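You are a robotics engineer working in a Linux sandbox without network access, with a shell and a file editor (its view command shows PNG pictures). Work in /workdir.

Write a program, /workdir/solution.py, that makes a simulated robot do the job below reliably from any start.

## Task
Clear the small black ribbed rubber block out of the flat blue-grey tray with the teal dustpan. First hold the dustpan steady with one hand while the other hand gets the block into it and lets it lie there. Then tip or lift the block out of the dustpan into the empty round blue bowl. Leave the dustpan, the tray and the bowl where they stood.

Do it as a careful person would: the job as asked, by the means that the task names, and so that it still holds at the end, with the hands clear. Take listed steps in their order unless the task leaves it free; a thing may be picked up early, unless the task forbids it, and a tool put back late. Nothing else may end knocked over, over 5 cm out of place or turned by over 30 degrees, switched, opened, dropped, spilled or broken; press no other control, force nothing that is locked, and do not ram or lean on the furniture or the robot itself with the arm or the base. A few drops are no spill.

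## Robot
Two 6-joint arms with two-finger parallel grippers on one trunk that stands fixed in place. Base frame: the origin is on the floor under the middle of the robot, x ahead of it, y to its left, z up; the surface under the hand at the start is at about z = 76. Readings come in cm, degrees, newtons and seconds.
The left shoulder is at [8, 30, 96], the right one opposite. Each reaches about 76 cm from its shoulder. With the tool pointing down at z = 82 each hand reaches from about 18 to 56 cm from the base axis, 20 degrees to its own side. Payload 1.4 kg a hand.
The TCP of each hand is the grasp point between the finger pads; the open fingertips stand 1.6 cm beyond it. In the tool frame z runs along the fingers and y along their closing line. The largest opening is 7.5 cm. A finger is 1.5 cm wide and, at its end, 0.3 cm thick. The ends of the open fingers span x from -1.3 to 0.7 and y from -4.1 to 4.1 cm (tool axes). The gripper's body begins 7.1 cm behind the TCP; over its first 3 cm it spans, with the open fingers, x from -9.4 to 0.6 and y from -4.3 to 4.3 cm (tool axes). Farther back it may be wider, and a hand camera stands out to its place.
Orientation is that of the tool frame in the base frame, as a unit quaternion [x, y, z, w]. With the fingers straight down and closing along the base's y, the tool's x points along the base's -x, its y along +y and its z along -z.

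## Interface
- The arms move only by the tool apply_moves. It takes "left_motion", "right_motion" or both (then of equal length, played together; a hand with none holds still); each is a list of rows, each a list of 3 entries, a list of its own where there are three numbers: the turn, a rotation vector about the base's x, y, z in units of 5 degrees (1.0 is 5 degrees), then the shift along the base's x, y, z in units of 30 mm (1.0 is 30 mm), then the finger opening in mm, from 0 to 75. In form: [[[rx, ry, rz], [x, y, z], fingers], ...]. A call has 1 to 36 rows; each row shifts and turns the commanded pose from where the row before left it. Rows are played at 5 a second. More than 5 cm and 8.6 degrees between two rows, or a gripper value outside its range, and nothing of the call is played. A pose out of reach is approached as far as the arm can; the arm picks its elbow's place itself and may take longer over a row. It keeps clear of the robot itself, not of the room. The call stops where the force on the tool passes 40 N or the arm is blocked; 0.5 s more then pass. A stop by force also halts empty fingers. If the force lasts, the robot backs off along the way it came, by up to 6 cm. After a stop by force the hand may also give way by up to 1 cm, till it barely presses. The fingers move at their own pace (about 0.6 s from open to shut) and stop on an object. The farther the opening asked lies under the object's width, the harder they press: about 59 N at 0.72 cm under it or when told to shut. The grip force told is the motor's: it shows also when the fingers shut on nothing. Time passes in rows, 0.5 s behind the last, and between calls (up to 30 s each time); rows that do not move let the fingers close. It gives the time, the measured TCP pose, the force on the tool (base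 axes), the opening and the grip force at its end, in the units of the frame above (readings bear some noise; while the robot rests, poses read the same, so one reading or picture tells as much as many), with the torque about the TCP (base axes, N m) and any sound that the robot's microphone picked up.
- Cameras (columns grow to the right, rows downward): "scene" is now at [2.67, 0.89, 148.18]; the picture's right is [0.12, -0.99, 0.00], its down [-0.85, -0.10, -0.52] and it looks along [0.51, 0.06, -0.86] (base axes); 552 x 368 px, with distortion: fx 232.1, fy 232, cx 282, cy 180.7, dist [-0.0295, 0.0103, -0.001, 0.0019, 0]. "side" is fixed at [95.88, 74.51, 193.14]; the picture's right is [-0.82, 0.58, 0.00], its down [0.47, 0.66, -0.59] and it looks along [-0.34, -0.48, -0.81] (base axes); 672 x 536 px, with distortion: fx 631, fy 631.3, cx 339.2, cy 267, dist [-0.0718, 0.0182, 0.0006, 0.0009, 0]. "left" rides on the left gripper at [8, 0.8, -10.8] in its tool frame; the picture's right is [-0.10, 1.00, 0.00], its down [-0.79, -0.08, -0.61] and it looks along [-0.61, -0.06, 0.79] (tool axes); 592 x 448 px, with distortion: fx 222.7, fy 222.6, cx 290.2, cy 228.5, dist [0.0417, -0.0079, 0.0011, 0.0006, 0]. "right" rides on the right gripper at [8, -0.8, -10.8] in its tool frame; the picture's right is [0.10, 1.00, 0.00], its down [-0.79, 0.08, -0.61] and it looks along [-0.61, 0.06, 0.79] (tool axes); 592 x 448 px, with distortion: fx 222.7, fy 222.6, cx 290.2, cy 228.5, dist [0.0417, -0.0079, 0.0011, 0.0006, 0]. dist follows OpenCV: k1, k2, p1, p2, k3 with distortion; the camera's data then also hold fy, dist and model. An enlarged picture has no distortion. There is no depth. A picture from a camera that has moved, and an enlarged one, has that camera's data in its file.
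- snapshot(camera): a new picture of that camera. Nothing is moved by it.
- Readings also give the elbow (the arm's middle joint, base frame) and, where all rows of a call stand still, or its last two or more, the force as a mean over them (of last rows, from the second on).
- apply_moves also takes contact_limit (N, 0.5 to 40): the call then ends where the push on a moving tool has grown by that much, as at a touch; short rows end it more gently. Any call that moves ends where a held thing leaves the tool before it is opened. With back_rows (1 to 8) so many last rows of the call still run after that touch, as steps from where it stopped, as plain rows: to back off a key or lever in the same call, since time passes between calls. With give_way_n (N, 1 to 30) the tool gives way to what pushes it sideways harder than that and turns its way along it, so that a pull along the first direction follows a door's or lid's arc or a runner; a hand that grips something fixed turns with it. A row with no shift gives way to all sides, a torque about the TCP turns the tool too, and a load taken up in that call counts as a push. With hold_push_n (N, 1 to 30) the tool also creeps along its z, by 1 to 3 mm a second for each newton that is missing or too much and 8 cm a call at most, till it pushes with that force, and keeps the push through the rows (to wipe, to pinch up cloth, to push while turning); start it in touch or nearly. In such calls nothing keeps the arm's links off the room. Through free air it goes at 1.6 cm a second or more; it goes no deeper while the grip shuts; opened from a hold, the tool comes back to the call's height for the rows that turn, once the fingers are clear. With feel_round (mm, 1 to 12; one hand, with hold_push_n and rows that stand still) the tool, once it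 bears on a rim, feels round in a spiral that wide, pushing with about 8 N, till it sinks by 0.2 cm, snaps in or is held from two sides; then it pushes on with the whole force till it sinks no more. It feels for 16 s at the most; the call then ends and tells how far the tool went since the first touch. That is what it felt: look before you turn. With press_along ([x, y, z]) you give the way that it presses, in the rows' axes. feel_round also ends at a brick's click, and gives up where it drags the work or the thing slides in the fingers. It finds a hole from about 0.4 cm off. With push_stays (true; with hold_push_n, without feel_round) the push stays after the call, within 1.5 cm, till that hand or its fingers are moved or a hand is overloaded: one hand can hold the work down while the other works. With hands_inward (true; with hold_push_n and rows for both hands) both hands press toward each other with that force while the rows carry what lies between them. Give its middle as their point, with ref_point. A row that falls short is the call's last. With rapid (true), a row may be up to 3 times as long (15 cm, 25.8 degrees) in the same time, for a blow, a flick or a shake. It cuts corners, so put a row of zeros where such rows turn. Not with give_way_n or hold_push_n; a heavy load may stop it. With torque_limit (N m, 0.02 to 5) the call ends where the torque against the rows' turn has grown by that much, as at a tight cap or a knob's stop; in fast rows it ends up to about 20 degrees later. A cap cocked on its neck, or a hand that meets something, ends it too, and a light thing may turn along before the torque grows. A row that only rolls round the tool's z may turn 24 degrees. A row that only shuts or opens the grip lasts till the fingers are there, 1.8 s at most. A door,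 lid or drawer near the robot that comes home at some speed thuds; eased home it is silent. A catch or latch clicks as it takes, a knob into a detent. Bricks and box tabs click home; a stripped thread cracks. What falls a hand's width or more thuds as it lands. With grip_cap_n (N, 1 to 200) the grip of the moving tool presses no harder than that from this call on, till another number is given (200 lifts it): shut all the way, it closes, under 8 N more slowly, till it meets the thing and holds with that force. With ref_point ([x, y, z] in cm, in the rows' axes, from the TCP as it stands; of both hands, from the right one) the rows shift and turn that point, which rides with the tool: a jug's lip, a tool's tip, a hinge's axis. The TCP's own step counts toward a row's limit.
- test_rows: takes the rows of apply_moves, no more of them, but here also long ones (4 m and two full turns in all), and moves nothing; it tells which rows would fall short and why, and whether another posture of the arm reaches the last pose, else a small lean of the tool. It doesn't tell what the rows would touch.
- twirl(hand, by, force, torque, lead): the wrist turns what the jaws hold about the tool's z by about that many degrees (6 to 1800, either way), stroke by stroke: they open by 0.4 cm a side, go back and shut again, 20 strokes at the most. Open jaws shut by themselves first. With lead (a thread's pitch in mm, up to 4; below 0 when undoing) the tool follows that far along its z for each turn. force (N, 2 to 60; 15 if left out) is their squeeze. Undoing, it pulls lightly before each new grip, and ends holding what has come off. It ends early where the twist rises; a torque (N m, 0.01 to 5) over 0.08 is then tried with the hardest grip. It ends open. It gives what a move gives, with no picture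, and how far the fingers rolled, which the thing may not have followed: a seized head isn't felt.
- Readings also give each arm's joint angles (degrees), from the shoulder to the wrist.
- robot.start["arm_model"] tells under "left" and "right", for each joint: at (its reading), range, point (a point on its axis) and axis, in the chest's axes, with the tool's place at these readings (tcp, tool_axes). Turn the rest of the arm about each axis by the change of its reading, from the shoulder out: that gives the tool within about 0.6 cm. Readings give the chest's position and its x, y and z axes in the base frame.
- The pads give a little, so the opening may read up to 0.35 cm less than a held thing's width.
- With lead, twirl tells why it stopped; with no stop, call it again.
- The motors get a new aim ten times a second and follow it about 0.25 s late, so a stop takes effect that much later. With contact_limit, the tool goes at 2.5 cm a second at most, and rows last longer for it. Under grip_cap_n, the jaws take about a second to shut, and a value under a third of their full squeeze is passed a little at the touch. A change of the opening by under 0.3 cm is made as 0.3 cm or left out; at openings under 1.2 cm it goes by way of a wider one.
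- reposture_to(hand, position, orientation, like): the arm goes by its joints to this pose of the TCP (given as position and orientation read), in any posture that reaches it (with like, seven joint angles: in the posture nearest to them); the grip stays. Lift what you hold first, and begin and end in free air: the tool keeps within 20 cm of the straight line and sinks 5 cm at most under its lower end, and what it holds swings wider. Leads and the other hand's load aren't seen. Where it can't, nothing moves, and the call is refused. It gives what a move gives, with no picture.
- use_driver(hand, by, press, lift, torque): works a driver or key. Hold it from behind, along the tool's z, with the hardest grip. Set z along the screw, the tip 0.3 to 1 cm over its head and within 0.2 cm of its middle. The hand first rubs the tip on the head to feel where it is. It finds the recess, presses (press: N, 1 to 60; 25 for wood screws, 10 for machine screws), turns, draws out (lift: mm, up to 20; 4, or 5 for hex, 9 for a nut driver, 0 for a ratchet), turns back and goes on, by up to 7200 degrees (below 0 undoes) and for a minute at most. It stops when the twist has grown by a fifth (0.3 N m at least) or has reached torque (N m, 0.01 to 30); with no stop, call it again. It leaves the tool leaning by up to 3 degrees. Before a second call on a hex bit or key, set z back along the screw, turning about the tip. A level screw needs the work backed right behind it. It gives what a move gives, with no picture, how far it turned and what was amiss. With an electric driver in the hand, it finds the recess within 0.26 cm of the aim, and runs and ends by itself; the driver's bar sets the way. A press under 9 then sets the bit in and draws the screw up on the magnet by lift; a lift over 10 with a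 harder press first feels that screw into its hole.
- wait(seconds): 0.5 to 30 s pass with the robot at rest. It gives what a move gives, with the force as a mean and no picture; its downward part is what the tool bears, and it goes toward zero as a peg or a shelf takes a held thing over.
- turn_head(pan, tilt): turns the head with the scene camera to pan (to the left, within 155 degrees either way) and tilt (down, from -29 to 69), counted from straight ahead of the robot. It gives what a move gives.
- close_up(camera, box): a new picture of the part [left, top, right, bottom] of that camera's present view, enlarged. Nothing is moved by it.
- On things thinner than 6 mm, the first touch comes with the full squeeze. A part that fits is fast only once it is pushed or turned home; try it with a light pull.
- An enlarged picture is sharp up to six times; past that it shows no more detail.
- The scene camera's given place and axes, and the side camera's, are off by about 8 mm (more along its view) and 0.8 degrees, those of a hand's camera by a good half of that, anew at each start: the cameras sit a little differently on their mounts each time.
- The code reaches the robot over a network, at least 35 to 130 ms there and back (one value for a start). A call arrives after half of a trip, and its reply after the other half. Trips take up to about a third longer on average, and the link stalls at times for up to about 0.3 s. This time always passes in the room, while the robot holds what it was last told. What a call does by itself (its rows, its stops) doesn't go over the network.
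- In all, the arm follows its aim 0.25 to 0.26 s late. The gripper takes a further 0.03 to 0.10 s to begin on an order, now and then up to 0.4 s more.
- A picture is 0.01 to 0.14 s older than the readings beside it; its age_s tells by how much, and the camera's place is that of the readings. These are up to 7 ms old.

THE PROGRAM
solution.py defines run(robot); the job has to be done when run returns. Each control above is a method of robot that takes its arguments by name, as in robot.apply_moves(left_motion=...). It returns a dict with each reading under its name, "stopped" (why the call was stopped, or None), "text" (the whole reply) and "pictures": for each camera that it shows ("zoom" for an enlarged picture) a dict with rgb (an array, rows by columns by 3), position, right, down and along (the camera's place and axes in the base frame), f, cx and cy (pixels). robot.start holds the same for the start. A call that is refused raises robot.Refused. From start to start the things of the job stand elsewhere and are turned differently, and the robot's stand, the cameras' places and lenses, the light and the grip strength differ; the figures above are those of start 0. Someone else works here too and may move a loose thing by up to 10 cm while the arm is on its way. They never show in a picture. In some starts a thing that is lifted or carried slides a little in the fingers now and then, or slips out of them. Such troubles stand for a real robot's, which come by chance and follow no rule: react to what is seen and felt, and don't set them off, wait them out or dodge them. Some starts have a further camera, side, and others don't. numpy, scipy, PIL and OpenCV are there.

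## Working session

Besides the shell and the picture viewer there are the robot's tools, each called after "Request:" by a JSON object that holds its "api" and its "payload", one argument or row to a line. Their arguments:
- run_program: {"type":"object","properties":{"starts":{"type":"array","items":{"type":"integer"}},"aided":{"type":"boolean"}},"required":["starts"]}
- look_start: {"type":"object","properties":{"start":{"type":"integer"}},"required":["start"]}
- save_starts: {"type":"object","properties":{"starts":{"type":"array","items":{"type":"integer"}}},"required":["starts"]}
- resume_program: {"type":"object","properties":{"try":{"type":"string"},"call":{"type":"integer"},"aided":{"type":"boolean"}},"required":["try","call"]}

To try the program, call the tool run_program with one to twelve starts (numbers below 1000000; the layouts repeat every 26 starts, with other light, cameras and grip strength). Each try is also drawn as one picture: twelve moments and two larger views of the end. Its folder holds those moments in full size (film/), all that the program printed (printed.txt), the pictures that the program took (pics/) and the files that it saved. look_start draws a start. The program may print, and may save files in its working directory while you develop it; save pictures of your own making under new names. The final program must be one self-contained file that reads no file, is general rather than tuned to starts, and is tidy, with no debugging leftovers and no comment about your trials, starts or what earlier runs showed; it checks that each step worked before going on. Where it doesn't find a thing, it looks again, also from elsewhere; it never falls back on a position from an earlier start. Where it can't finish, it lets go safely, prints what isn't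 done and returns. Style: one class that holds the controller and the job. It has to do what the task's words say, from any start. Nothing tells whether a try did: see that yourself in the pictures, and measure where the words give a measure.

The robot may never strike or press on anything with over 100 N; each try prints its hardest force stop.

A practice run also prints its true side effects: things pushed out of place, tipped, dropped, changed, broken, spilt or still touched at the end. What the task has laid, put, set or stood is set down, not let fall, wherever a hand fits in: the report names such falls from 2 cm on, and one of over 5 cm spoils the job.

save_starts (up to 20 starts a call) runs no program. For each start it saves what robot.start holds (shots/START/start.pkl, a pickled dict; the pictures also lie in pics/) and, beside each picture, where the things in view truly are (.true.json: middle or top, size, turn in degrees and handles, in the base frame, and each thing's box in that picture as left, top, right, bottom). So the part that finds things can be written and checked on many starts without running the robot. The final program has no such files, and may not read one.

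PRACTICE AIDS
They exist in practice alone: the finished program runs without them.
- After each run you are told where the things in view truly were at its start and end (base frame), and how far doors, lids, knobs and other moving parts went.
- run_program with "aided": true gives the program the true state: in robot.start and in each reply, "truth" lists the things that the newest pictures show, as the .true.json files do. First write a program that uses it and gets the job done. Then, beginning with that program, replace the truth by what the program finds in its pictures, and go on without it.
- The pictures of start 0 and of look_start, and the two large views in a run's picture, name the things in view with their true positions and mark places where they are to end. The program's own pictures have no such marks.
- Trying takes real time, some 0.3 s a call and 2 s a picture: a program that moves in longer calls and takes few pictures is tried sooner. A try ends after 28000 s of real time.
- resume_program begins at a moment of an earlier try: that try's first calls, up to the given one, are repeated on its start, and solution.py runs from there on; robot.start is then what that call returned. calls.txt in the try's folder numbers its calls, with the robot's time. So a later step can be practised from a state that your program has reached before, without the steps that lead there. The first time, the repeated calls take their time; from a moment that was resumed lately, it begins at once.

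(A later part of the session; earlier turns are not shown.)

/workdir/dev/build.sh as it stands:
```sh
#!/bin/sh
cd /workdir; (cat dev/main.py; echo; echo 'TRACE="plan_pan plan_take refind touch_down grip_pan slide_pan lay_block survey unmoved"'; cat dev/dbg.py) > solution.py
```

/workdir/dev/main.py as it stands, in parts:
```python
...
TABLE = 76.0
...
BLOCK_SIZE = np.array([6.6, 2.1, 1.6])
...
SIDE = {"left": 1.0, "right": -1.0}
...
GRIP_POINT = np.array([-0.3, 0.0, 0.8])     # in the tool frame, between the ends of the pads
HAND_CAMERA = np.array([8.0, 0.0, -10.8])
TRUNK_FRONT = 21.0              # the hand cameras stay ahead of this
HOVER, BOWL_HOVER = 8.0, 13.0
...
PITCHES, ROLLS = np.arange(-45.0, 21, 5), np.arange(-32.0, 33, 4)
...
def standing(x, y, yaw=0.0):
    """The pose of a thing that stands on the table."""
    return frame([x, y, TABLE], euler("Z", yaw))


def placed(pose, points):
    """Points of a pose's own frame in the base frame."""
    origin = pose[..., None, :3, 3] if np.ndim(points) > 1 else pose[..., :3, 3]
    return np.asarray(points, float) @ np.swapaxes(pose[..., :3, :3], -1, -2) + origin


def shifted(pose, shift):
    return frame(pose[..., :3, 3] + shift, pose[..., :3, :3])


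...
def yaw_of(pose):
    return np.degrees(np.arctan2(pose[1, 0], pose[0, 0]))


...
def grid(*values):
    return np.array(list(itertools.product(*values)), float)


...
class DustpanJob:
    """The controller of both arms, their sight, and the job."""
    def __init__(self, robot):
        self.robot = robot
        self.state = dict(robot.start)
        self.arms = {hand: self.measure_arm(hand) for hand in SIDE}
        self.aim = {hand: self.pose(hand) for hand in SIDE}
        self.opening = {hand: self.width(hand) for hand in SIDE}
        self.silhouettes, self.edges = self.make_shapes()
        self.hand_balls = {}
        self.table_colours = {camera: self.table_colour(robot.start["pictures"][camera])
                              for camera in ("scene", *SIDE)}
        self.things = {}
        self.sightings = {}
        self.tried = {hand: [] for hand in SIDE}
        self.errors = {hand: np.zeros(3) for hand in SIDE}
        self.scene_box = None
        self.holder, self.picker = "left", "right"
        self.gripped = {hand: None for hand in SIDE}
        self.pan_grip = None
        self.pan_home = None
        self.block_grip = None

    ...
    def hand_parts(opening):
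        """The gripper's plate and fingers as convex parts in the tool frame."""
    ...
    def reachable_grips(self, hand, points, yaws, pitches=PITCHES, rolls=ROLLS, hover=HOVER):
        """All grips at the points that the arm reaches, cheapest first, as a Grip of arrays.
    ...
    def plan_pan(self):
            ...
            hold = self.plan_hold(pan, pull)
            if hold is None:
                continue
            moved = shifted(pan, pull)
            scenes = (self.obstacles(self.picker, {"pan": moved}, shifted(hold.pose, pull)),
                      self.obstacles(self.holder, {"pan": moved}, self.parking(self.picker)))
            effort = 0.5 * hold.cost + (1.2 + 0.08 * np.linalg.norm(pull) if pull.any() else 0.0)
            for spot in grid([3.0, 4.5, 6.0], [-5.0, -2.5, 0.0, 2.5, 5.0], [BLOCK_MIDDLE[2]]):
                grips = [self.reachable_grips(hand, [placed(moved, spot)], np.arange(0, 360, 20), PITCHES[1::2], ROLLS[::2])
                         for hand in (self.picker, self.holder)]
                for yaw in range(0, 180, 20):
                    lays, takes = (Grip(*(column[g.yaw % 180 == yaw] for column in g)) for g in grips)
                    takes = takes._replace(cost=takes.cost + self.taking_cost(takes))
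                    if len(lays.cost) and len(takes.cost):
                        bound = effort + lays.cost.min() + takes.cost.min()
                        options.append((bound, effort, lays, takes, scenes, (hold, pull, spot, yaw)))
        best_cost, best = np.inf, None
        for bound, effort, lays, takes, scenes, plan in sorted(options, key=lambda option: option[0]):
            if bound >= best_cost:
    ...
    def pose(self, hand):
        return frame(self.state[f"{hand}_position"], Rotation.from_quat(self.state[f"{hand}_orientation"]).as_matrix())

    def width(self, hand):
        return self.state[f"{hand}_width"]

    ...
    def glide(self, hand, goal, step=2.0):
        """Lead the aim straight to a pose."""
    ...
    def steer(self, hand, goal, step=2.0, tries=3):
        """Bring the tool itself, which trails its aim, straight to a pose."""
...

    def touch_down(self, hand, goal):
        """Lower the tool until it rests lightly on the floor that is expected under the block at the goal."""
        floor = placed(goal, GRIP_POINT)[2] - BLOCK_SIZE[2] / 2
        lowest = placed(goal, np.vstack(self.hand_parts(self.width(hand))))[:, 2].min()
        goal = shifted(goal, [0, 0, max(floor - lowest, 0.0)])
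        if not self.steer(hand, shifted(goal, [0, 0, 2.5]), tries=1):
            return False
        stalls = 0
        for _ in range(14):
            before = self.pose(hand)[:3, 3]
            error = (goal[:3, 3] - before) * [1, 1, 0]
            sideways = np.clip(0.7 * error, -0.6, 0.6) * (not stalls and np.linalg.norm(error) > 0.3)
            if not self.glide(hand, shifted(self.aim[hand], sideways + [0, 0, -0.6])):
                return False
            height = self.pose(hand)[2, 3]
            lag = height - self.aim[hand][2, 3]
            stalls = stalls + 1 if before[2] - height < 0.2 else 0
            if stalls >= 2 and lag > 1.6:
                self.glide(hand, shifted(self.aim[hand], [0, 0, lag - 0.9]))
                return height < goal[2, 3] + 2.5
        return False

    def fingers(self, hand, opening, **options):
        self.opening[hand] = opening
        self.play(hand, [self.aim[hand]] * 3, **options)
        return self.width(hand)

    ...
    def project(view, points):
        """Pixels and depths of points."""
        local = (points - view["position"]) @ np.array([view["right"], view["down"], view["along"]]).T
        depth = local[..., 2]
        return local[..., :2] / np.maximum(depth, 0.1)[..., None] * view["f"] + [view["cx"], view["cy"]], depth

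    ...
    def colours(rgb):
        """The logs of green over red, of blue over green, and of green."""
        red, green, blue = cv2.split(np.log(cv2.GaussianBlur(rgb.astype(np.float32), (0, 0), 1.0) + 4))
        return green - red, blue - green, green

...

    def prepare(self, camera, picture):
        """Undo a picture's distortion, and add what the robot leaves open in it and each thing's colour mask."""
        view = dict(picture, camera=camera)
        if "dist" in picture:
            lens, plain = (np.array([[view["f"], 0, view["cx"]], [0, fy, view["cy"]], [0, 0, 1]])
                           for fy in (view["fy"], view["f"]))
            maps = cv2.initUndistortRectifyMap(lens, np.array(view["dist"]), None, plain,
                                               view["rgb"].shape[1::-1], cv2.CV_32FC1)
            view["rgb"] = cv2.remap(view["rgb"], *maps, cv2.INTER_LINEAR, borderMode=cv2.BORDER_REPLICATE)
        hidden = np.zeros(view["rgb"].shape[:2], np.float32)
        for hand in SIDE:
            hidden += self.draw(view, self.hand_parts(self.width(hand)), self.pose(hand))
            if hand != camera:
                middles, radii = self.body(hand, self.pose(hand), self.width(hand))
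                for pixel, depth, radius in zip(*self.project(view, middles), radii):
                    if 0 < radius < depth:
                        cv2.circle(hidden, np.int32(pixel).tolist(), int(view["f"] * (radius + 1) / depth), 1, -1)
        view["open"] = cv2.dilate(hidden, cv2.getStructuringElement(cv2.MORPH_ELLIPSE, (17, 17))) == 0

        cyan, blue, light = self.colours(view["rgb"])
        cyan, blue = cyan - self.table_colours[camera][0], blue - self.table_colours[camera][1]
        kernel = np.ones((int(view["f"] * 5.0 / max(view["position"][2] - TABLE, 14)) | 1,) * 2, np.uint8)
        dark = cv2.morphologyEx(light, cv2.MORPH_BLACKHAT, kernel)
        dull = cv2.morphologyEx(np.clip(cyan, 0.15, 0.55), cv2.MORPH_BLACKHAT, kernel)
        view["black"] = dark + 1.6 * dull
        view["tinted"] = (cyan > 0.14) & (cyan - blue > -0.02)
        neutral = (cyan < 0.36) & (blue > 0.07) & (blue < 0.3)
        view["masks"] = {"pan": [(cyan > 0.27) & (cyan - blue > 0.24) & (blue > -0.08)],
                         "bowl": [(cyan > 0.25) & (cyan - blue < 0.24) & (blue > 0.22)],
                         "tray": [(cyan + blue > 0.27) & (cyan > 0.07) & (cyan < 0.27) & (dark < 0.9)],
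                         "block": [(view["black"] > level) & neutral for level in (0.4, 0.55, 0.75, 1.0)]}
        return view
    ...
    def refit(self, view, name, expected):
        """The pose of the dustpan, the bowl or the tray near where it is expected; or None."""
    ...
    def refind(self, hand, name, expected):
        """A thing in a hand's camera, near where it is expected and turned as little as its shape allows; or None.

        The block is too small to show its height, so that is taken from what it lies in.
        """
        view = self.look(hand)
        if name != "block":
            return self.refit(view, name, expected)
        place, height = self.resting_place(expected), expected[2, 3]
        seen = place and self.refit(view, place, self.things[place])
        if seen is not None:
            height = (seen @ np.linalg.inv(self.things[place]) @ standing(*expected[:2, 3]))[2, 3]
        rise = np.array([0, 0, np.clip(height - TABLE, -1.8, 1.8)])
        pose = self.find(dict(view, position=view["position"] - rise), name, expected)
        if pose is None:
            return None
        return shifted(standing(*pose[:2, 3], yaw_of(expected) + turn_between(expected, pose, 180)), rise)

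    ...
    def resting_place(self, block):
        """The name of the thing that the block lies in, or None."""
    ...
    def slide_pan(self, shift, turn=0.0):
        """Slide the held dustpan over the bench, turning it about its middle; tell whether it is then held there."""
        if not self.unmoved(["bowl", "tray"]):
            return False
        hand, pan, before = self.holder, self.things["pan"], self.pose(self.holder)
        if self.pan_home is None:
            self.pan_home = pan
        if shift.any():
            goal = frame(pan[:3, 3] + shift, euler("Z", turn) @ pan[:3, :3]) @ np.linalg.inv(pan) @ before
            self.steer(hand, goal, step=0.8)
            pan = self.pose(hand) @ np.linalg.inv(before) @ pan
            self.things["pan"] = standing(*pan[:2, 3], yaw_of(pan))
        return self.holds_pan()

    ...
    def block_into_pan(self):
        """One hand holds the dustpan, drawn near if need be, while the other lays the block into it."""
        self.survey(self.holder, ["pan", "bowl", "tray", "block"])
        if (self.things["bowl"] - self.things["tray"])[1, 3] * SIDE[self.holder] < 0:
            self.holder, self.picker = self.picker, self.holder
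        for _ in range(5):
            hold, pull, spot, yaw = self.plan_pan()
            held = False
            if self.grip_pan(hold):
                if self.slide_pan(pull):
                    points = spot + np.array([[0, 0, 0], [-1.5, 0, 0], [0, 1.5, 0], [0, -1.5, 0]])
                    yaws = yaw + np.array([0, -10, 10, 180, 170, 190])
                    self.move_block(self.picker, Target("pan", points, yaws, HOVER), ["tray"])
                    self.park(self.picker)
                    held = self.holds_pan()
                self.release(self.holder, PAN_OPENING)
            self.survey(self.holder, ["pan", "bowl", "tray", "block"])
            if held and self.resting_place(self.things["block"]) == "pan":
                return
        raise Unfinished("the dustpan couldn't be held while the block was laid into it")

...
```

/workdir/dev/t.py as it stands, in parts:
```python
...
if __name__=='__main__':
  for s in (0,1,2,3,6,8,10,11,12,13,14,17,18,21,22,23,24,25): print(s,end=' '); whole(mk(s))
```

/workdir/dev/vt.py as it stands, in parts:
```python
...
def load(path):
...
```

```bash
cd /workdir; f=runs/017_start15/log.txt; n=$(grep -n "^plan_take(left" $f | sed -n 2p | cut -d: -f1); sed -n "$((n-2)),$((n+32))p" $f | cut -c1-190; echo; f=runs/017_start17/log.txt; n=$(grep -n "^plan_take(left" $f | sed -n 2p | cut -d: -f1); sed -n "$((n-2)),$((n+32))p" $f | cut -c1-190
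```

```text
  things {'pan': '[50.7, -3.2, 76.0]@[0, 0, 0]', 'bowl': '[53.5, 24.8, 76.0]@[104, 0, 0]', 'block': '[56.6, -6.3, 76.0]@[12, 0, 0]'}
survey(left (pan bowl block)) = None [0.2s]
plan_take(left (bowl . . 13.00)) = (G(c14.0 [55.4, -6.6, 77.3] y12 p-20 r-28) 4.60) [2.3s]
    #58 t94.2 l n22 d[23.4, -43.5, -11.5]  -> [51.27, -3.33, 84.73] off[-0.2, 0.1, 0.2] F[-9.0, 5.5, 0.6] w4.59/0.1 
    #59 picture left
      fit pan ([51.7, -2.5, 75.9]@[2, 1, 0] 0.98)
refind(left block [56.6, -6.3, 76.0]@[12, 0, 0]) = [57.5, -5.4, 75.7]@[12, 0, 0] [0.3s]
    #60 t95.5 l n2 d[2.3, -0.4, -3.0]  -> [53.31, -4.0, 81.64] off[-0.4, -0.2, 0.2] F[-6.2, 3.6, 0.2] w4.59/0.1 
    #61 picture left
      fit pan ([51.9, -2.0, 76.0]@[1, 0, 0] 0.91)
refind(left block [57.5, -5.4, 75.7]@[12, 0, 0]) = [57.3, -5.2, 75.9]@[12, 0, 0] [0.4s]
    #62 t97.0 l n2 d[2.2, -1.3, 0.0]  -> [55.77, -5.36, 82.15] off[-0.2, -0.2, 0.6] F[-10.2, 6.1, 1.1] w4.59/0.1 
    #63 t97.7 l n1 d[0.0, 0.0, -0.6]  -> [55.72, -5.31, 81.34] off[-0.2, -0.2, 0.4] F[-3.1, 0.7, 1.2] w4.59/0.1 
    #64 t98.5 l n1 d[0.0, 0.0, -0.6]  -> [55.88, -5.41, 80.99] off[-0.1, -0.3, 0.7] F[2.0, -2.5, 0.3] w4.59/0.1 
    #65 t99.2 l n1 d[-0.2, 0.1, -0.6]  -> [55.85, -5.4, 80.6] off[0.2, -0.4, 0.9] F[-0.4, 0.4, 1.8] w4.59/0.0 
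    #66 t100.0 l n1 d[-0.2, 0.1, -0.6]  -> [55.57, -5.2, 79.79] off[0.1, -0.3, 0.7] F[2.0, -1.0, 1.7] w4.59/0.2 
    #67 t100.8 l n1 d[0.0, 0.0, -0.6]  -> [55.61, -5.23, 79.27] off[0.2, -0.3, 0.7] F[-1.0, 0.5, 3.3] w4.59/0.0 
    #68 t101.6 l n1 d[0.0, 0.0, -0.6]  -> [55.55, -5.21, 78.66] off[0.1, -0.3, 0.7] F[-8.2, 3.7, 3.3] w4.59/0.1 
    #69 t102.5 l n1 d[0.0, 0.0, -0.6]  -> [55.69, -5.32, 78.6] off[0.2, -0.4, 1.3] F[2.8, -1.3, 1.9] w4.59/0.0 
    #70 t103.2 l n1 d[0.0, 0.0, -0.6]  -> [55.92, -5.41, 78.58] off[0.5, -0.5, 1.9] F[-0.6, 1.0, 2.5] w4.59/0.0 
    #71 t104.0 l n1 d[0.0, 0.0, 1.0]  -> [55.94, -5.4, 78.61] off[0.5, -0.5, 0.9] F[-2.3, 0.9, 2.0] w4.57/0.0 
touch_down(left [55.5, -5.3, 77.8]@[-158, 18, -150]) = True [0.0s]
    #72 t105.4 l n3 d[0.0, 0.0, 0.0] {'grip_cap_n': 200} -> [55.96, -5.49, 78.76] off[0.5, -0.6, 1.1] F[3.2, -2.1, 2.5] w0.0/41.3 
    #73 t107.1 l n6 d[-2.8, 2.3, 8.2]  -> [52.78, -3.04, 85.28] off[0.2, -0.4, -0.6] F[9.3, -5.2, -2.0] w0.0/40.5 
    #74 t112.1 l n22 d[-24.6, 42.7, 10.2]  -> [28.29, 39.83, 95.85] off[0.3, -0.2, -0.2] F[5.6, 1.9, 2.3] w0.0/40.9 
  TRUE block [58.7, -7.0, 77.2] -164.0 0 [76.4, 78.0]
    #75 picture scene
  things {'pan': '[50.8, -3.3, 76.0]@[0, 0, 0]', 'bowl': '[53.5, 24.8, 76.0]@[15, 0, 0]', 'block': '[57.1, -7.2, 76.0]@[16, 0, 0]'}
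survey(left (pan bowl block)) = None [0.2s]
plan_take(left (bowl . . 13.00)) = (G(c12.5 [56.0, -7.5, 77.3] y16 p-20 r-24) 4.60) [2.3s]
    #76 t119.9 l n23 d[23.9, -45.2, -11.2]  -> [51.82, -4.86, 85.05] off[-0.1, 0.3, 0.3] F[-8.5, 5.9, 0.9] w4.59/0.0 
    #77 picture left
      fit pan ([51.8, -2.5, 76.0]@[2, 1, 1] 0.97)
refind(left block [57.1, -7.2, 76.0]@[16, 0, 0]) = [58.0, -6.3, 75.8]@[16, 0, 0] [0.4s]
    #78 t121.3 l n2 d[2.2, -0.3, -3.0]  -> [53.74, -5.39, 81.85] off[-0.4, 0.1, 0.1] F[-11.2, 6.3, 0.1] w4.59/0.1 

  things {'pan': '[53.4, -0.2, 76.0]@[-4, 0, 0]', 'bowl': '[49.0, 25.7, 76.0]@[122, 0, 0]', 'block': '[57.9, -6.2, 76.0]@[11, 0, 0]'}
survey(left (pan bowl block)) = None [0.3s]
plan_take(left (bowl . . 13.00)) = (G(c18.0 [57.9, -6.2, 77.3] y11 p-30 r-28) 4.60) [2.3s]
    #63 t100.3 l n23 d[24.7, -43.7, -12.1]  -> [52.57, -3.43, 84.17] off[-0.1, 0.2, 0.3] F[1.6, -1.3, 0.5] w4.6/0.0 
    #64 picture left
      fit pan ([55.1, -2.3, 76.7]@[-3, 1, -3] 0.97)
refind(left block [57.9, -6.2, 76.0]@[11, 0, 0]) = [60.4, -8.5, 76.8]@[18, 0, 0] [0.3s]
    #65 t101.8 l n3 d[4.2, -3.8, -1.7]  -> [56.9, -7.48, 82.73] off[0.0, -0.0, 0.6] F[-9.8, 7.3, 0.6] w4.6/0.3 
    #66 picture left
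      fit pan ([54.7, -2.8, 76.3]@[0, 0, -1] 0.96)
refind(left block [60.4, -8.5, 76.8]@[18, 0, 0]) = [60.4, -8.4, 76.4]@[11, 0, 0] [0.4s]
    #67 t103.3 l n2 d[2.8, -0.8, -0.6]  -> [59.6, -8.45, 82.26] off[-0.1, -0.2, 0.7] F[-15.7, 9.8, 0.7] w4.6/0.1 
    #68 t104.1 l n1 d[0.0, 0.0, -0.6]  -> [59.68, -8.41, 82.0] off[0.0, -0.2, 1.0] F[-4.4, 2.0, 1.2] w4.6/0.2 
    #69 t104.8 l n1 d[0.0, 0.0, -0.6]  -> [59.69, -8.42, 81.2] off[0.0, -0.2, 0.8] F[9.0, -5.8, -0.3] w4.6/0.0 
    #70 t105.6 l n1 d[0.0, 0.0, -0.6]  -> [59.68, -8.39, 81.01] off[0.0, -0.2, 1.2] F[-3.7, 1.5, 1.5] w4.6/0.1 
    #71 t106.4 l n1 d[0.0, 0.0, -0.6]  -> [59.9, -8.57, 81.02] off[0.2, -0.3, 1.8] F[4.5, -3.3, 2.8] w4.6/0.1 
    #72 t107.1 l n1 d[0.0, 0.0, 0.9]  -> [59.89, -8.54, 81.06] off[0.2, -0.3, 0.9] F[-6.4, 3.5, 0.0] w4.6/0.0 
touch_down(left [59.7, -8.2, 78.2]@[-154, 26, -148]) = True [0.0s]
    #73 t108.5 l n3 d[0.0, 0.0, 0.0] {'grip_cap_n': 200} -> [59.56, -8.24, 80.47] off[-0.1, -0.0, 0.4] F[-5.7, 3.2, -0.2] w0.0/40.8 
    #74 t110.2 l n6 d[-4.4, 2.3, 7.1]  -> [55.1, -5.64, 86.4] off[-0.2, 0.3, -0.8] F[9.5, -5.9, 0.0] w0.0/41.2 
    #75 t115.4 l n23 d[-27.3, 46.0, 8.8]  -> [28.13, 40.11, 96.08] off[0.1, 0.1, 0.1] F[4.9, 0.9, 2.6] w0.0/40.4 
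  TRUE block [60.3, -8.0, 77.2] -170.0 0 [76.4, 78.0]
    #76 picture scene
  things {'pan': '[53.6, -0.4, 76.0]@[-3, 0, 0]', 'bowl': '[49.0, 25.7, 76.0]@[110, 0, 0]', 'block': '[58.2, -6.4, 76.0]@[11, 0, 0]'}
survey(left (pan bowl block)) = None [0.3s]
plan_take(left (bowl . . 13.00)) = (G(c22.0 [58.2, -6.4, 77.3] y11 p-35 r-28) 4.60) [2.4s]
    #77 t123.3 l n23 d[24.4, -44.1, -12.5]  -> [52.06, -3.8, 83.86] off[-0.3, 0.3, 0.3] F[-5.0, 4.4, 0.6] w4.64/0.0 
    #78 picture left
      fit pan ([55.0, -2.5, 76.5]@[-3, 2, -2] 0.98)
refind(left block [58.2, -6.4, 76.0]@[11, 0, 0]) = [62.9, -8.6, 76.6]@[5, 0, 0] [0.2s]
    #79 t128.8 l n23 d[-24.4, 44.1, 12.5]  -> [28.3, 40.11, 96.0] off[0.3, 0.1, -0.0] F[3.3, 1.1, 1.1] w4.64/0.1 
    #80 picture scene
  things {'pan': '[53.6, -0.4, 76.0]@[-3, 0, 0]', 'bowl': '[49.0, 25.7, 76.0]@[106, 0, 0]', 'block': '[58.2, -6.4, 76.0]@[11, 0, 0]'}
survey(left (pan bowl block)) = None [0.2s]
plan_take(left (bowl . . 13.00)) = (G(c24.0 [58.2, -6.4, 77.3] y11 p-35 r-28) 4.60) [1.8s]
```

```bash
cd /workdir; cat > solution.py <<'E'
import pickle
def run(robot):
    st={k:v for k,v in robot.start.items() if k not in ('pictures','text')}
    a=robot.close_up(camera='scene',box=[230, 130, 330, 210])
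    b=robot.snapshot(camera='left')
    pickle.dump(dict(state=st,scene=a['pictures']['zoom'],left=b['pictures']['left'],truth=[a.get('truth'),b.get('truth')]),open('r.pkl','wb'))
E
cp solution.py dev/peek.py
```

```text
(no output)
```

Request:
{"api": "resume_program", "payload": {
  "try": "017_start16",
  "call": 70,
  "aided": true
}}

```text
start 16: the program ran to its end; ended at 109 s after 2 calls; force stops 0; side effects: dustpan was pushed out of place; grip is still touched; picture: runs/018_start16/film.png
truly, at the start (base frame, cm): dustpan middle [52.2, -8.0, 79.2], turned 0.0 degrees; rubber grip middle [49.0, -30.0, 77.2], turned -90.0 degrees; dustpan top [56.0, -8.0, 76.5], turned 0.0 degrees; blue wash bowl middle [52.3, 24.1, 80.6], turned -2.0 degrees; grey tray middle [55.0, -34.0, 77.1], turned -90.0 degrees; left bench drawer middle [54.8, 18.0, 63.3], slid to 0.0 (shut 0.0, open 31.0); right bench drawer middle [54.8, -44.0, 63.3], slid to 0.0 (shut 0.0, open 31.0); sponge middle [75.0, 48.0, 77.6]
truly, at the end (base frame, cm): dustpan middle [41.8, -2.9, 79.2], turned -4.0 degrees; rubber grip middle [44.7, -9.7, 77.1], turned 6.0 degrees; dustpan top [45.5, -3.1, 76.5], turned -4.0 degrees; blue wash bowl middle [52.3, 24.1, 80.6], turned -2.0 degrees; grey tray middle [55.5, -34.0, 77.1], turned -90.0 degrees; left bench drawer middle [54.8, 18.0, 63.3], slid to 0.0 (shut 0.0, open 31.0); right bench drawer middle [54.8, -44.0, 63.3], slid to 0.0 (shut 0.0, open 31.0)
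truly, parts that move: left bench drawer slides from 0 (shut) to 310 (open) mm: 0 at the start, 0 to 0 on the way, 0 at the end; right bench drawer slides from 0 (shut) to 310 (open) mm: 0 at the start, 0 to 0 on the way, 0 at the end; kitchen scale tare button slides from 0 (shut) to 2 (open) mm: -0 at the start, -0 to -0 on the way, -0 at the end
```

```bash
cd /workdir; cat > /tmp/t2.py <<'E'
import sys; sys.path.insert(0,'/workdir/dev')
from vt import *
r=pickle.load(open(sys.argv[1]+'/r.pkl','rb'))
ims=[cv2.resize(r[c]['rgb'],(700,int(700*r[c]['rgb'].shape[0]/r[c]['rgb'].shape[1])),interpolation=cv2.INTER_CUBIC) for c in ('scene','left')]
ims=[np.uint8(255*(im/255.)**0.65) for im in ims]
cv2.imwrite('/tmp/o.png',np.vstack(ims)[...,::-1])
E
python /tmp/t2.py runs/018_start16; python dev/vt.py block runs/017_start16/shot_064.pkl runs/017_start16/shot_066.pkl >/dev/null; cp /tmp/o.png /tmp/o2.png; python /tmp/t2.py runs/018_start16
```

```text
(no output)
```

View /tmp/o.png

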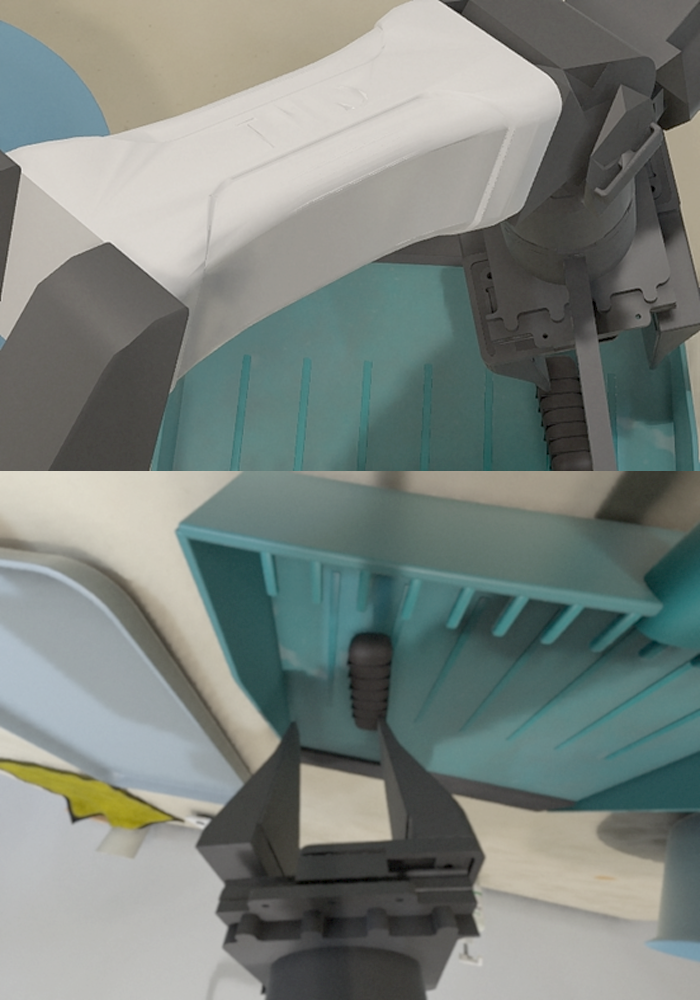

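View /tmp/o2.png

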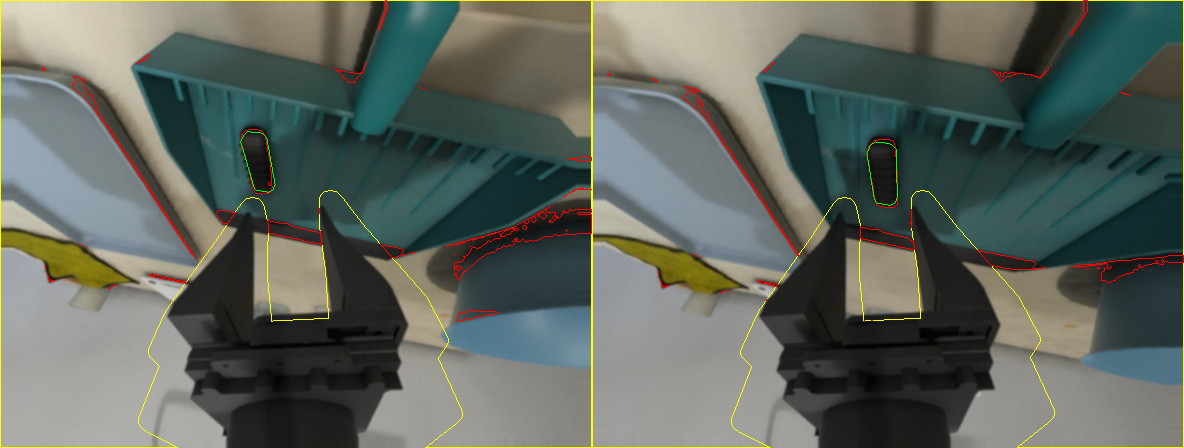

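```bash
cd /workdir; cat > /tmp/t3.py <<'E'
import sys,os; sys.path.insert(0,'/workdir/dev')
from main import *
import pickle
class R: pass
ims=[]
for s in sorted(map(int,os.listdir('shots')))[:12]:
    r=R(); r.start=pickle.load(open(f'shots/{s}/start.pkl','rb')); j=DustpanJob(r)
    for h in SIDE:
        v=j.prepare(h,r.start['pictures'][h]); im=v['rgb'].copy()
        w=j.width(h)/2
        px=j.project(v,placed(j.pose(h),[[0.5,-w-.15,1.6],[0.5,w+.15,1.6],[-1.0,-w,1.6],[-1.0,w,1.6]]))[0]
        im=cv2.resize(im[175:255,200:380],None,fx=2,fy=2,interpolation=cv2.INTER_CUBIC)
        for p in px: cv2.circle(im,np.int32((p-[200,175]+.5)*2).tolist(),1,(255,0,0),-1)
        ims.append(im)
cv2.imwrite('/tmp/o.png',np.vstack([np.hstack(ims[i:i+4]) for i in range(0,24,4)])[...,::-1])
E
python /tmp/t3.py
```

```text
(no output)
```

View /tmp/o.png

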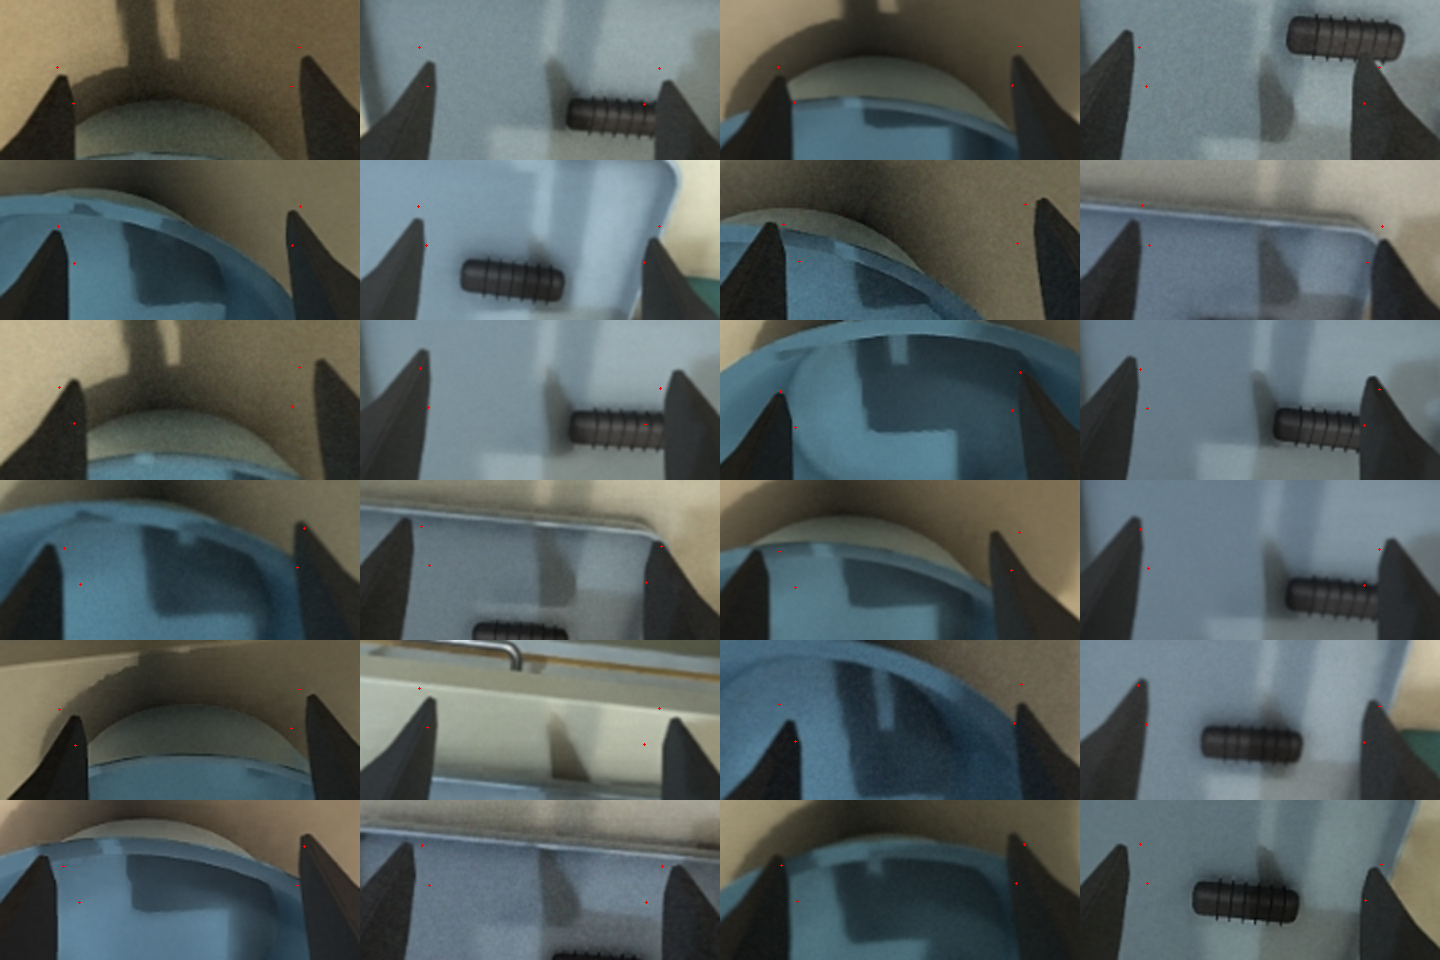

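```bash
cd /workdir; cat > /tmp/t4.py <<'E'
import sys,os,glob; sys.path.insert(0,'/workdir/dev')
from vt import *
def prof(j,h,v):
    light=j.colours(v['rgb'])[2]
    offsets=np.linspace(-1.2,1.2,49); edge=np.linspace([-0.8,0,1.6],[-2.0,0,-0.6],12); out=[]
    for side in (-1,1):
        pts=edge+(side*j.width(h)/2+offsets)[:,None,None]*[0,1,0]
        px=j.project(v,placed(j.pose(h),pts))[0].astype(np.float32)
        out.append(-side*np.gradient(cv2.remap(light,px,None,cv2.INTER_LINEAR).mean(axis=1)))
    return offsets,np.array(out)
for run in sorted(glob.glob('runs/017_*'))+sorted(glob.glob('runs/015_*')):
    res={'left':[],'right':[]}
    for p in sorted(glob.glob(run+'/shot_*.pkl'))[:30]:
        d=pickle.load(open(p,'rb')); h=d['args'].get('camera')
        if h not in SIDE: continue
        j,v,d=load(p)
        if j.width(h)<3: continue
        o,P=prof(j,h,v); res[h].append(o[P.argmax(axis=1)].mean())
    print(run[5:],*[f"{h[0]} {np.round(r,2).tolist()}" for h,r in res.items()])
E
python /tmp/t4.py
```

```text
017_start1 l [-0.05, 0.0, -0.1, -0.08, 0.0, 0.0, 0.15] r [-0.52, -0.55, -0.5]
017_start15 l [-0.08, 0.02, -0.03, 0.02, 0.02, -0.03, -0.0, 0.3, 0.02, -0.05, 0.02, 0.3, 0.02, 0.4] r [-0.15, -0.2, -0.23]
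017_start16 l [-0.43, -0.45, -0.48, -0.45, -0.28, -0.5, -0.42, -0.42, -0.45, -0.25, -0.25, -0.45, -0.28, -0.5] r [0.05, 0.05, -0.08]
017_start17 l [-0.32, -0.35, -0.35, -0.3, -0.35, -0.48, -0.3, -0.32, -0.38, -0.32, -0.3, -0.32] r [0.4, 0.35, 0.37]
017_start18 l [-0.05, -0.03, -0.1, -0.15, -0.1, -0.03, -0.05] r [0.62, 0.62, 0.67]
017_start19 l [0.17, 0.2, 0.32, 0.17, 0.15, 0.15, 0.17] r [0.32, 0.37, 0.35, 0.37]
017_start2 l [-0.23, -0.2, -0.18, -0.2, -0.03, -0.25, -0.23] r [-0.08, -0.13, -0.1]
017_start20 l [0.15, 0.17, 0.15, 0.2, 0.1, 0.1, 0.07] r [0.2, 0.25, 0.3]
017_start22 l [-0.38, -0.35, -0.3, -0.28, -0.32, -0.35, -0.33] r [-0.0, 0.02, 0.07]
017_start23 l [-0.25, -0.25, -0.0, -0.18, -0.18, -0.32, -0.28] r [0.07, 0.05, -0.03]
015_start10 l [-0.3, -0.3, -0.4, -0.33, -0.33, -0.3, -0.3] r [0.07, 0.1, 0.02]
015_start12 l [0.3, 0.4, 0.3, 0.35, 0.32, 0.3, 0.3, 0.27, 0.35] r [0.27, 0.27, 0.3]
015_start17 l [-0.38, -0.35, -0.23, -0.23, -0.23, -0.28] r [0.45, 0.45, 0.3]
015_start21 l [0.32, 0.82, 0.5, 0.52, 0.68, 0.52, 0.9] r [0.1, 0.05, -0.05]
015_start4 l [0.62, 0.57, 0.55, 0.87, 0.5] r [0.3, 0.27, 0.35]
015_start5 l [0.02, 0.05, -0.08, -0.1, 0.02, 0.05, 0.07] r [-0.43, -0.43, -0.38]
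015_start7 l [-0.82, -0.8, -0.57, -0.72, -0.75, -0.82, -0.78] r [0.1, 0.15, 0.15]
015_start9 l [0.07, 0.12, -0.1, -0.13, 0.15, 0.07, -0.45] r [-0.1, -0.05, -0.1]
```

```bash
cd /workdir; cp dev/main.py dev/main_v4.py; python - <<'E'
s=open('dev/main.py').read()
def rep(a,b):
    global s
    assert s.count(a)==1,(s.count(a),a)
    s=s.replace(a,b)
rep("        self.things = {}\n","        self.finger_edges = {hand: np.zeros((2, len(CAMERA_OFFSETS))) for hand in SIDE}\n        self.things = {}\n")
rep("TRUNK_FRONT = 21.0","CAMERA_OFFSETS = np.linspace(-1.2, 1.2, 49)\nTRUNK_FRONT = 21.0")
rep('''        hidden = np.zeros(view["rgb"].shape[:2], np.float32)
''','''        cyan, blue, light = self.colours(view["rgb"])
        if camera in SIDE:
            view["position"] = view["position"] + self.mounting_error(camera, view, light)
        hidden = np.zeros(light.shape, np.float32)
''')
rep('''        cyan, blue, light = self.colours(view["rgb"])
        cyan, blue = cyan -''','''        cyan, blue = cyan -''')
rep('''    def prepare(self, camera, picture):''','''    def mounting_error(self, hand, view, light):
        """How far aside a hand's camera sits, going by the open fingers' inner edges in all its pictures so far."""
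        pose, edges = self.pose(hand), self.finger_edges[hand]
        if self.width(hand) > 3.0:
            for edge, side in zip(edges, (-1, 1)):
                aside = (side * self.width(hand) / 2 - CAMERA_OFFSETS)[:, None, None] * [0, 1, 0]
                pixels = self.project(view, placed(pose, np.linspace([-0.8, 0, 1.6], [-2.0, 0, -0.6], 12) + aside))[0]
                edge += side * np.gradient(cv2.remap(light, pixels.astype(np.float32), None, cv2.INTER_LINEAR).mean(axis=1))
        return pose[:3, 1] * CAMERA_OFFSETS[edges.argmax(axis=1)].mean() * edges.any()

    def prepare(self, camera, picture):''')
old=s[s.index("    def touch_down("):s.index("    def fingers(")]
rep(old,'''    def touch_down(self, hand, goal):
        """Lower the tool, square to its closing line, until it rests lightly on the floor under the block at the goal."""
        across = goal[:3, 1]
        up = ([0, 0, 1] - across[2] * across) / (1 - across[2] ** 2)
        floor = placed(goal, GRIP_POINT)[2] - BLOCK_SIZE[2] / 2
        lowest = placed(goal, np.vstack(self.hand_parts(self.width(hand))))[:, 2].min()
        goal = shifted(goal, max(floor - lowest, 0.0) * up)
        if not self.steer(hand, shifted(goal, 2.5 * up), tries=1):
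            return False
        stalls = 0
        for _ in range(14):
            before = self.pose(hand)[:3, 3]
            error = goal[:3, 3] + (before[2] - goal[2, 3]) * up - before
            sideways = np.clip(0.7 * error, -0.6, 0.6) * (not stalls and np.linalg.norm(error) > 0.3)
            if not self.glide(hand, shifted(self.aim[hand], sideways - 0.6 * up)):
                return False
            height = self.pose(hand)[2, 3]
            lag = height - self.aim[hand][2, 3]
            stalls = stalls + 1 if before[2] - height < 0.2 else 0
            if stalls >= 2 and lag > 1.6:
                sinking = abs(across[2]) * max(self.width(hand) - BLOCK_SIZE[1], 0) / 2     # as leaning fingers close
                self.glide(hand, shifted(self.aim[hand], (lag - 0.9 - sinking) * up))
                return height < goal[2, 3] + 2.5
        return False

''')
rep('''        seen = place and self.refit(view, place, self.things[place])
''','''        seen = place and self.refit(view, place, shifted(self.things[place], [0, 0, height - TABLE]))
''')
rep('''                grips = [self.reachable_grips(hand, [placed(moved, spot)], np.arange(0, 360, 20), PITCHES[1::2], ROLLS[::2])
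                         for hand in (self.picker, self.holder)]
''','''                grips = [self.reachable_grips(hand, [placed(moved, spot) + stray], np.arange(0, 360, 20),
                                              PITCHES[1::2], ROLLS[::2])
                         for hand, stray in ((self.picker, 0.0), (self.holder, [2.0, -SIDE[self.holder], 0.0]))]
''')
rep('''points = spot + np.array([[0, 0, 0], [-1.5, 0, 0], [0, 1.5, 0], [0, -1.5, 0]])''','''points = spot + grid([0, -1.5], [0, 1.5 * SIDE[self.holder]], [0])''')
rep('''            pan = self.pose(hand) @ np.linalg.inv(before) @ pan
            self.things["pan"] = standing(*pan[:2, 3], yaw_of(pan))
''','''            for name in ["pan"] + ["block"] * (self.resting_place(self.things["block"]) == "pan"):
                pose = self.pose(hand) @ np.linalg.inv(before) @ self.things[name]
                self.things[name] = standing(*pose[:2, 3], yaw_of(pose))
''')
open('dev/main.py','w').write(s)
t=open('dev/t.py').read()
t=t.replace("spot + np.array([[0, 0, 0], [-1.5, 0, 0], [0, 1.5, 0], [0, -1.5, 0]])","spot + grid([0,-1.5],[0,1.5],[0])")
t=t.replace("for s in (0,1,2,3,6,8,10,11,12,13,14,17,18,21,22,23,24,25)","for s in map(int,sys.argv[1:])")
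open('dev/t.py','w').write(t)
E
cat > /tmp/t5.py <<'E'
import sys; sys.path.insert(0,'/workdir/dev')
from vt import *
for p in ('064','066','079','092'):
    j,v,d=load(f'runs/017_start16/shot_{p}.pkl'); j.look=lambda h:v
    e=standing(45.8,-12.3,3); e[2,3]=77.0
    print(v['position']-d['pic']['position'], j.refind('left','block',e)[:3,3].round(1))
    for st in (j.things['pan'],shifted(j.things['pan'],[0,0,1.0])): 
        r=j.refit(v,'pan',st); print('   ',r[:3,3].round(1),round(yaw_of(r)))
E
python /tmp/t5.py; (python dev/t.py 0 1 2 3 6 8 10 11 12 > /tmp/a.txt & python dev/t.py 13 14 17 18 21 22 23 24 25 > /tmp/b.txt; wait); cat /tmp/a.txt /tmp/b.txt
```

```text
[-0.04649488  0.43050755 -0.12248052] [ 45.4 -11.7  77.2]
    [42.9 -4.9 76.5] -6
    [42.9 -4.9 76.6] -6
[-0.01620416  0.26279764 -0.07937143] [ 45.7 -12.   77. ]
    [41.6 -6.1 76.6] 16
    [41.  -5.3 77.3] 16
[-0.01536457  0.40692559 -0.1216573 ] [ 45.6 -12.   77. ]
    [41.7 -5.9 76.6] 15
    [41.1 -5.  77.3] 15
[-0.01250937  0.43117204 -0.12819589] [ 45.7 -12.   77. ]
    [41.8 -5.9 76.5] 13
    [41.3 -5.  77.2] 13
0 (c3.3 [40, -3] y0 p-10 r4 t44) [-6.8  4. ] [ 6. -5.] 120 (c2.9 [49, -25] y-90 p10 r0 t-87) 4.6 (c2.1 [51, -4] y300 p10 r8 t-82) (c6.2 [51, -4] y-60 p-25 r4 t-23) 4.6 (c4.7 [60, 26] y330 p-20 r4 t-25) 7.4/10.5s
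1 (c2.3 [35, -3] y0 p-15 r4 t49) [0. 0.] [ 6. -5.] 120 (c3.1 [44, -25] y-90 p10 r0 t-87) 4.6 (c2.3 [53, -8] y300 p10 r8 t-77) (c9.4 [53, -7] y-60 p-25 r12 t-23) 4.6 (c4.6 [57, 27] y0 p-20 r4 t4) 5.4/8.7s
2 (c4.9 [40, -8] y0 p-10 r-4 t46) [-6.8  6. ] [ 6.  -2.5] 120 (c1.9 [49, -30] y-90 p10 r0 t-81) 4.6 (c1.1 [51, -4] y290 p10 r4 t-92) (c4.1 [51, -4] y-70 p-20 r12 t-33) 4.6 (c2.0 [53, 24] y330 p-10 r4 t-21) 6.6/9.3s
3 (c3.8 [48, -8] y0 p-30 r-8 t42) [-10.2   6. ] [ 3.  -2.5] 20 (c2.2 [54, -30] y-90 p-10 r0 t-89) 4.6 (c1.7 [50, -4] y20 p-10 r16 t-7) (c3.5 [50, -4] y20 p-15 r-12 t57) 4.6 (c1.5 [55, 23] y0 p-10 r-4 t8) 4.5/6.1s
6 (c4.5 [48, -8] y0 p-25 r-12 t42) [-11.5   2. ] [4.5 2.5] 100 (c2.3 [54, -30] y-90 p20 r0 t-78) 4.6 (c1.0 [50, -4] y280 p20 r0 t-101) (c3.4 [50, -4] y-80 p-20 r8 t-42) 4.6 (c1.9 [53, 26] y315 p-10 r4 t-38) 3.9/6.1s
8 (c1.6 [50, -3] y0 p-30 r0 t36) [-11.4   4. ] [ 3.  -2.5] 20 (c4.8 [59, -25] y90 p-20 r-8 t87) 4.6 (c3.9 [54, -2] y20 p-20 r20 t-12) (c5.9 [54, -2] y20 p-15 r-16 t52) 4.6 (c2.0 [58, 27] y75 p-5 r-8 t75) 2.0/4.2s
10 (c2.8 [45, -3] y0 p-15 r0 t40) [-10.6   2. ] [ 6.  -2.5] 120 (c2.9 [54, -25] y-90 p10 r0 t-87) 4.6 (c2.1 [53, -4] y290 p10 r8 t-92) (c4.5 [53, -4] y-70 p-20 r12 t-34) 4.6 (c2.0 [54, 28] y0 p-10 r4 t3) 3.7/6.1s
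11 (c2.5 [45, -4] y8 p-15 r-8 t48) [-10.2   0. ] [ 4.5 -2.5] 120 (c2.9 [49, -30] y-90 p10 r0 t-81) 4.6 (c2.2 [52, -4] y300 p10 r8 t-81) (c5.3 [51, -3] y-60 p-20 r8 t-24) 4.6 (c1.9 [54, 29] y330 p-10 r4 t-27) 4.4/7.1s
12 (c5.5 [45, -8] y0 p-10 r-24 t42) [-12.2   4. ] [3.  2.5] 100 (c1.8 [54, -30] y-90 p10 r0 t-81) 4.6 (c0.9 [48, -2] y290 p15 r0 t-95) (c2.2 [48, -2] y-70 p-15 r4 t-32) 4.6 (c1.2 [51, 27] y345 p-5 r0 t-10) 3.9/5.9s
13 (c2.3 [35, 2] y0 p-15 r4 t44) [0. 0.] [ 4.5 -5. ] 100 (c4.2 [44, -20] y-90 p0 r0 t-99) 4.6 (c3.3 [52, -3] y290 p5 r8 t-95) (c3.9 [52, -3] y-70 p-20 r8 t-34) 4.6 (c1.9 [51, 37] y0 p-10 r4 t-7) 4.0/6.7s
14 (c4.8 [40, -8] y0 p-10 r-4 t46) [-6.8  6. ] [ 6.  -2.5] 120 (c1.9 [49, -30] y-90 p10 r0 t-81) 4.6 (c1.1 [51, -4] y290 p10 r4 t-92) (c5.7 [51, -4] y-70 p-25 r8 t-33) 4.6 (c4.0 [59, 28] y345 p-20 r0 t-12) 7.3/10.3s
17 (c2.3 [35, -3] y0 p-15 r4 t49) [0. 0.] [ 6. -5.] 120 (c3.0 [44, -25] y-90 p10 r0 t-87) 4.6 (c2.3 [53, -8] y300 p10 r8 t-77) (c9.3 [53, -7] y-60 p-25 r12 t-23) 4.6 (c4.6 [54, 25] y0 p-20 r4 t6) 3.8/6.8s
18 (c4.9 [40, -8] y0 p-10 r-4 t46) [-6.8  6. ] [ 6.  -2.5] 120 (c1.9 [49, -30] y-90 p10 r0 t-81) 4.6 (c1.1 [51, -4] y290 p10 r4 t-92) (c5.7 [51, -4] y-70 p-25 r8 t-33) 4.6 (c4.1 [58, 25] y330 p-20 r0 t-24) 7.0/9.5s
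21 (c7.4 [48, -8] y0 p-15 r-24 t42) [-13.   2.] [3.  2.5] 100 (c2.1 [54, -30] y-90 p10 r0 t-81) 4.6 (c1.2 [47, -4] y280 p15 r-8 t-103) (c2.6 [47, -4] y-80 p-15 r4 t-40) 4.6 (c1.2 [50, 26] y330 p-5 r0 t-24) 4.9/6.9s
22 (c3.7 [45, -8] y0 p-15 r-12 t43) [-10.2   4. ] [ 3.  -2.5] 20 (c2.0 [54, -30] y-90 p-10 r0 t-89) 4.6 (c1.6 [50, -6] y20 p-10 r16 t-5) (c6.2 [50, -6] y20 p-15 r-16 t59) 4.6 (c3.1 [57, 20] y60 p-5 r-8 t68) 3.1/5.3s
23 (c3.3 [40, -3] y0 p-10 r4 t44) [-6.8  4. ] [ 6. -5.] 120 (c2.9 [49, -25] y-90 p10 r0 t-87) 4.6 (c2.1 [51, -4] y300 p10 r8 t-82) (c5.4 [51, -4] y-60 p-25 r4 t-23) 4.6 (c3.9 [60, 29] y0 p-20 r-4 t1) 7.9/11.2s
24 (c10.9 [58, 8] y8 p-40 r0 t29) [-13.8   4. ] [6. 0.] 160 (c1.2 [54, -30] y-90 p-5 r0 t-87) 4.6 (c0.6 [49, -1] y330 p-5 r8 t-60) (c2.4 [49, -1] y-30 p-15 r-4 t6) 4.6 (c1.2 [52, 31] y0 p-5 r0 t-1) 1.0/2.8s
25 (c3.8 [48, -8] y0 p-30 r-8 t42) [-10.2   6. ] [3.  2.5] 100 (c2.7 [54, -30] y-90 p20 r0 t-78) 4.6 (c1.4 [50, 0] y280 p20 r0 t-105) (c5.3 [50, 0] y-80 p-20 r0 t-46) 4.6 (c4.3 [61, 22] y30 p-20 r-12 t38) 3.1/6.4s
```

```bash
cd /workdir; grep -n "mounting_error\|sinking\|stray" dev/main.py; sh dev/build.sh; python -c "import ast;ast.parse(open('solution.py').read())"
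```

```text
373:                grips = [self.reachable_grips(hand, [placed(moved, spot) + stray], np.arange(0, 360, 20),
375:                         for hand, stray in ((self.picker, 0.0), (self.holder, [2.0, -SIDE[self.holder], 0.0]))]
521:                sinking = abs(across[2]) * max(self.width(hand) - BLOCK_SIZE[1], 0) / 2     # as leaning fingers close
522:                self.glide(hand, shifted(self.aim[hand], (lag - 0.9 - sinking) * up))
598:    def mounting_error(self, hand, view, light):
619:            view["position"] = view["position"] + self.mounting_error(camera, view, light)
```

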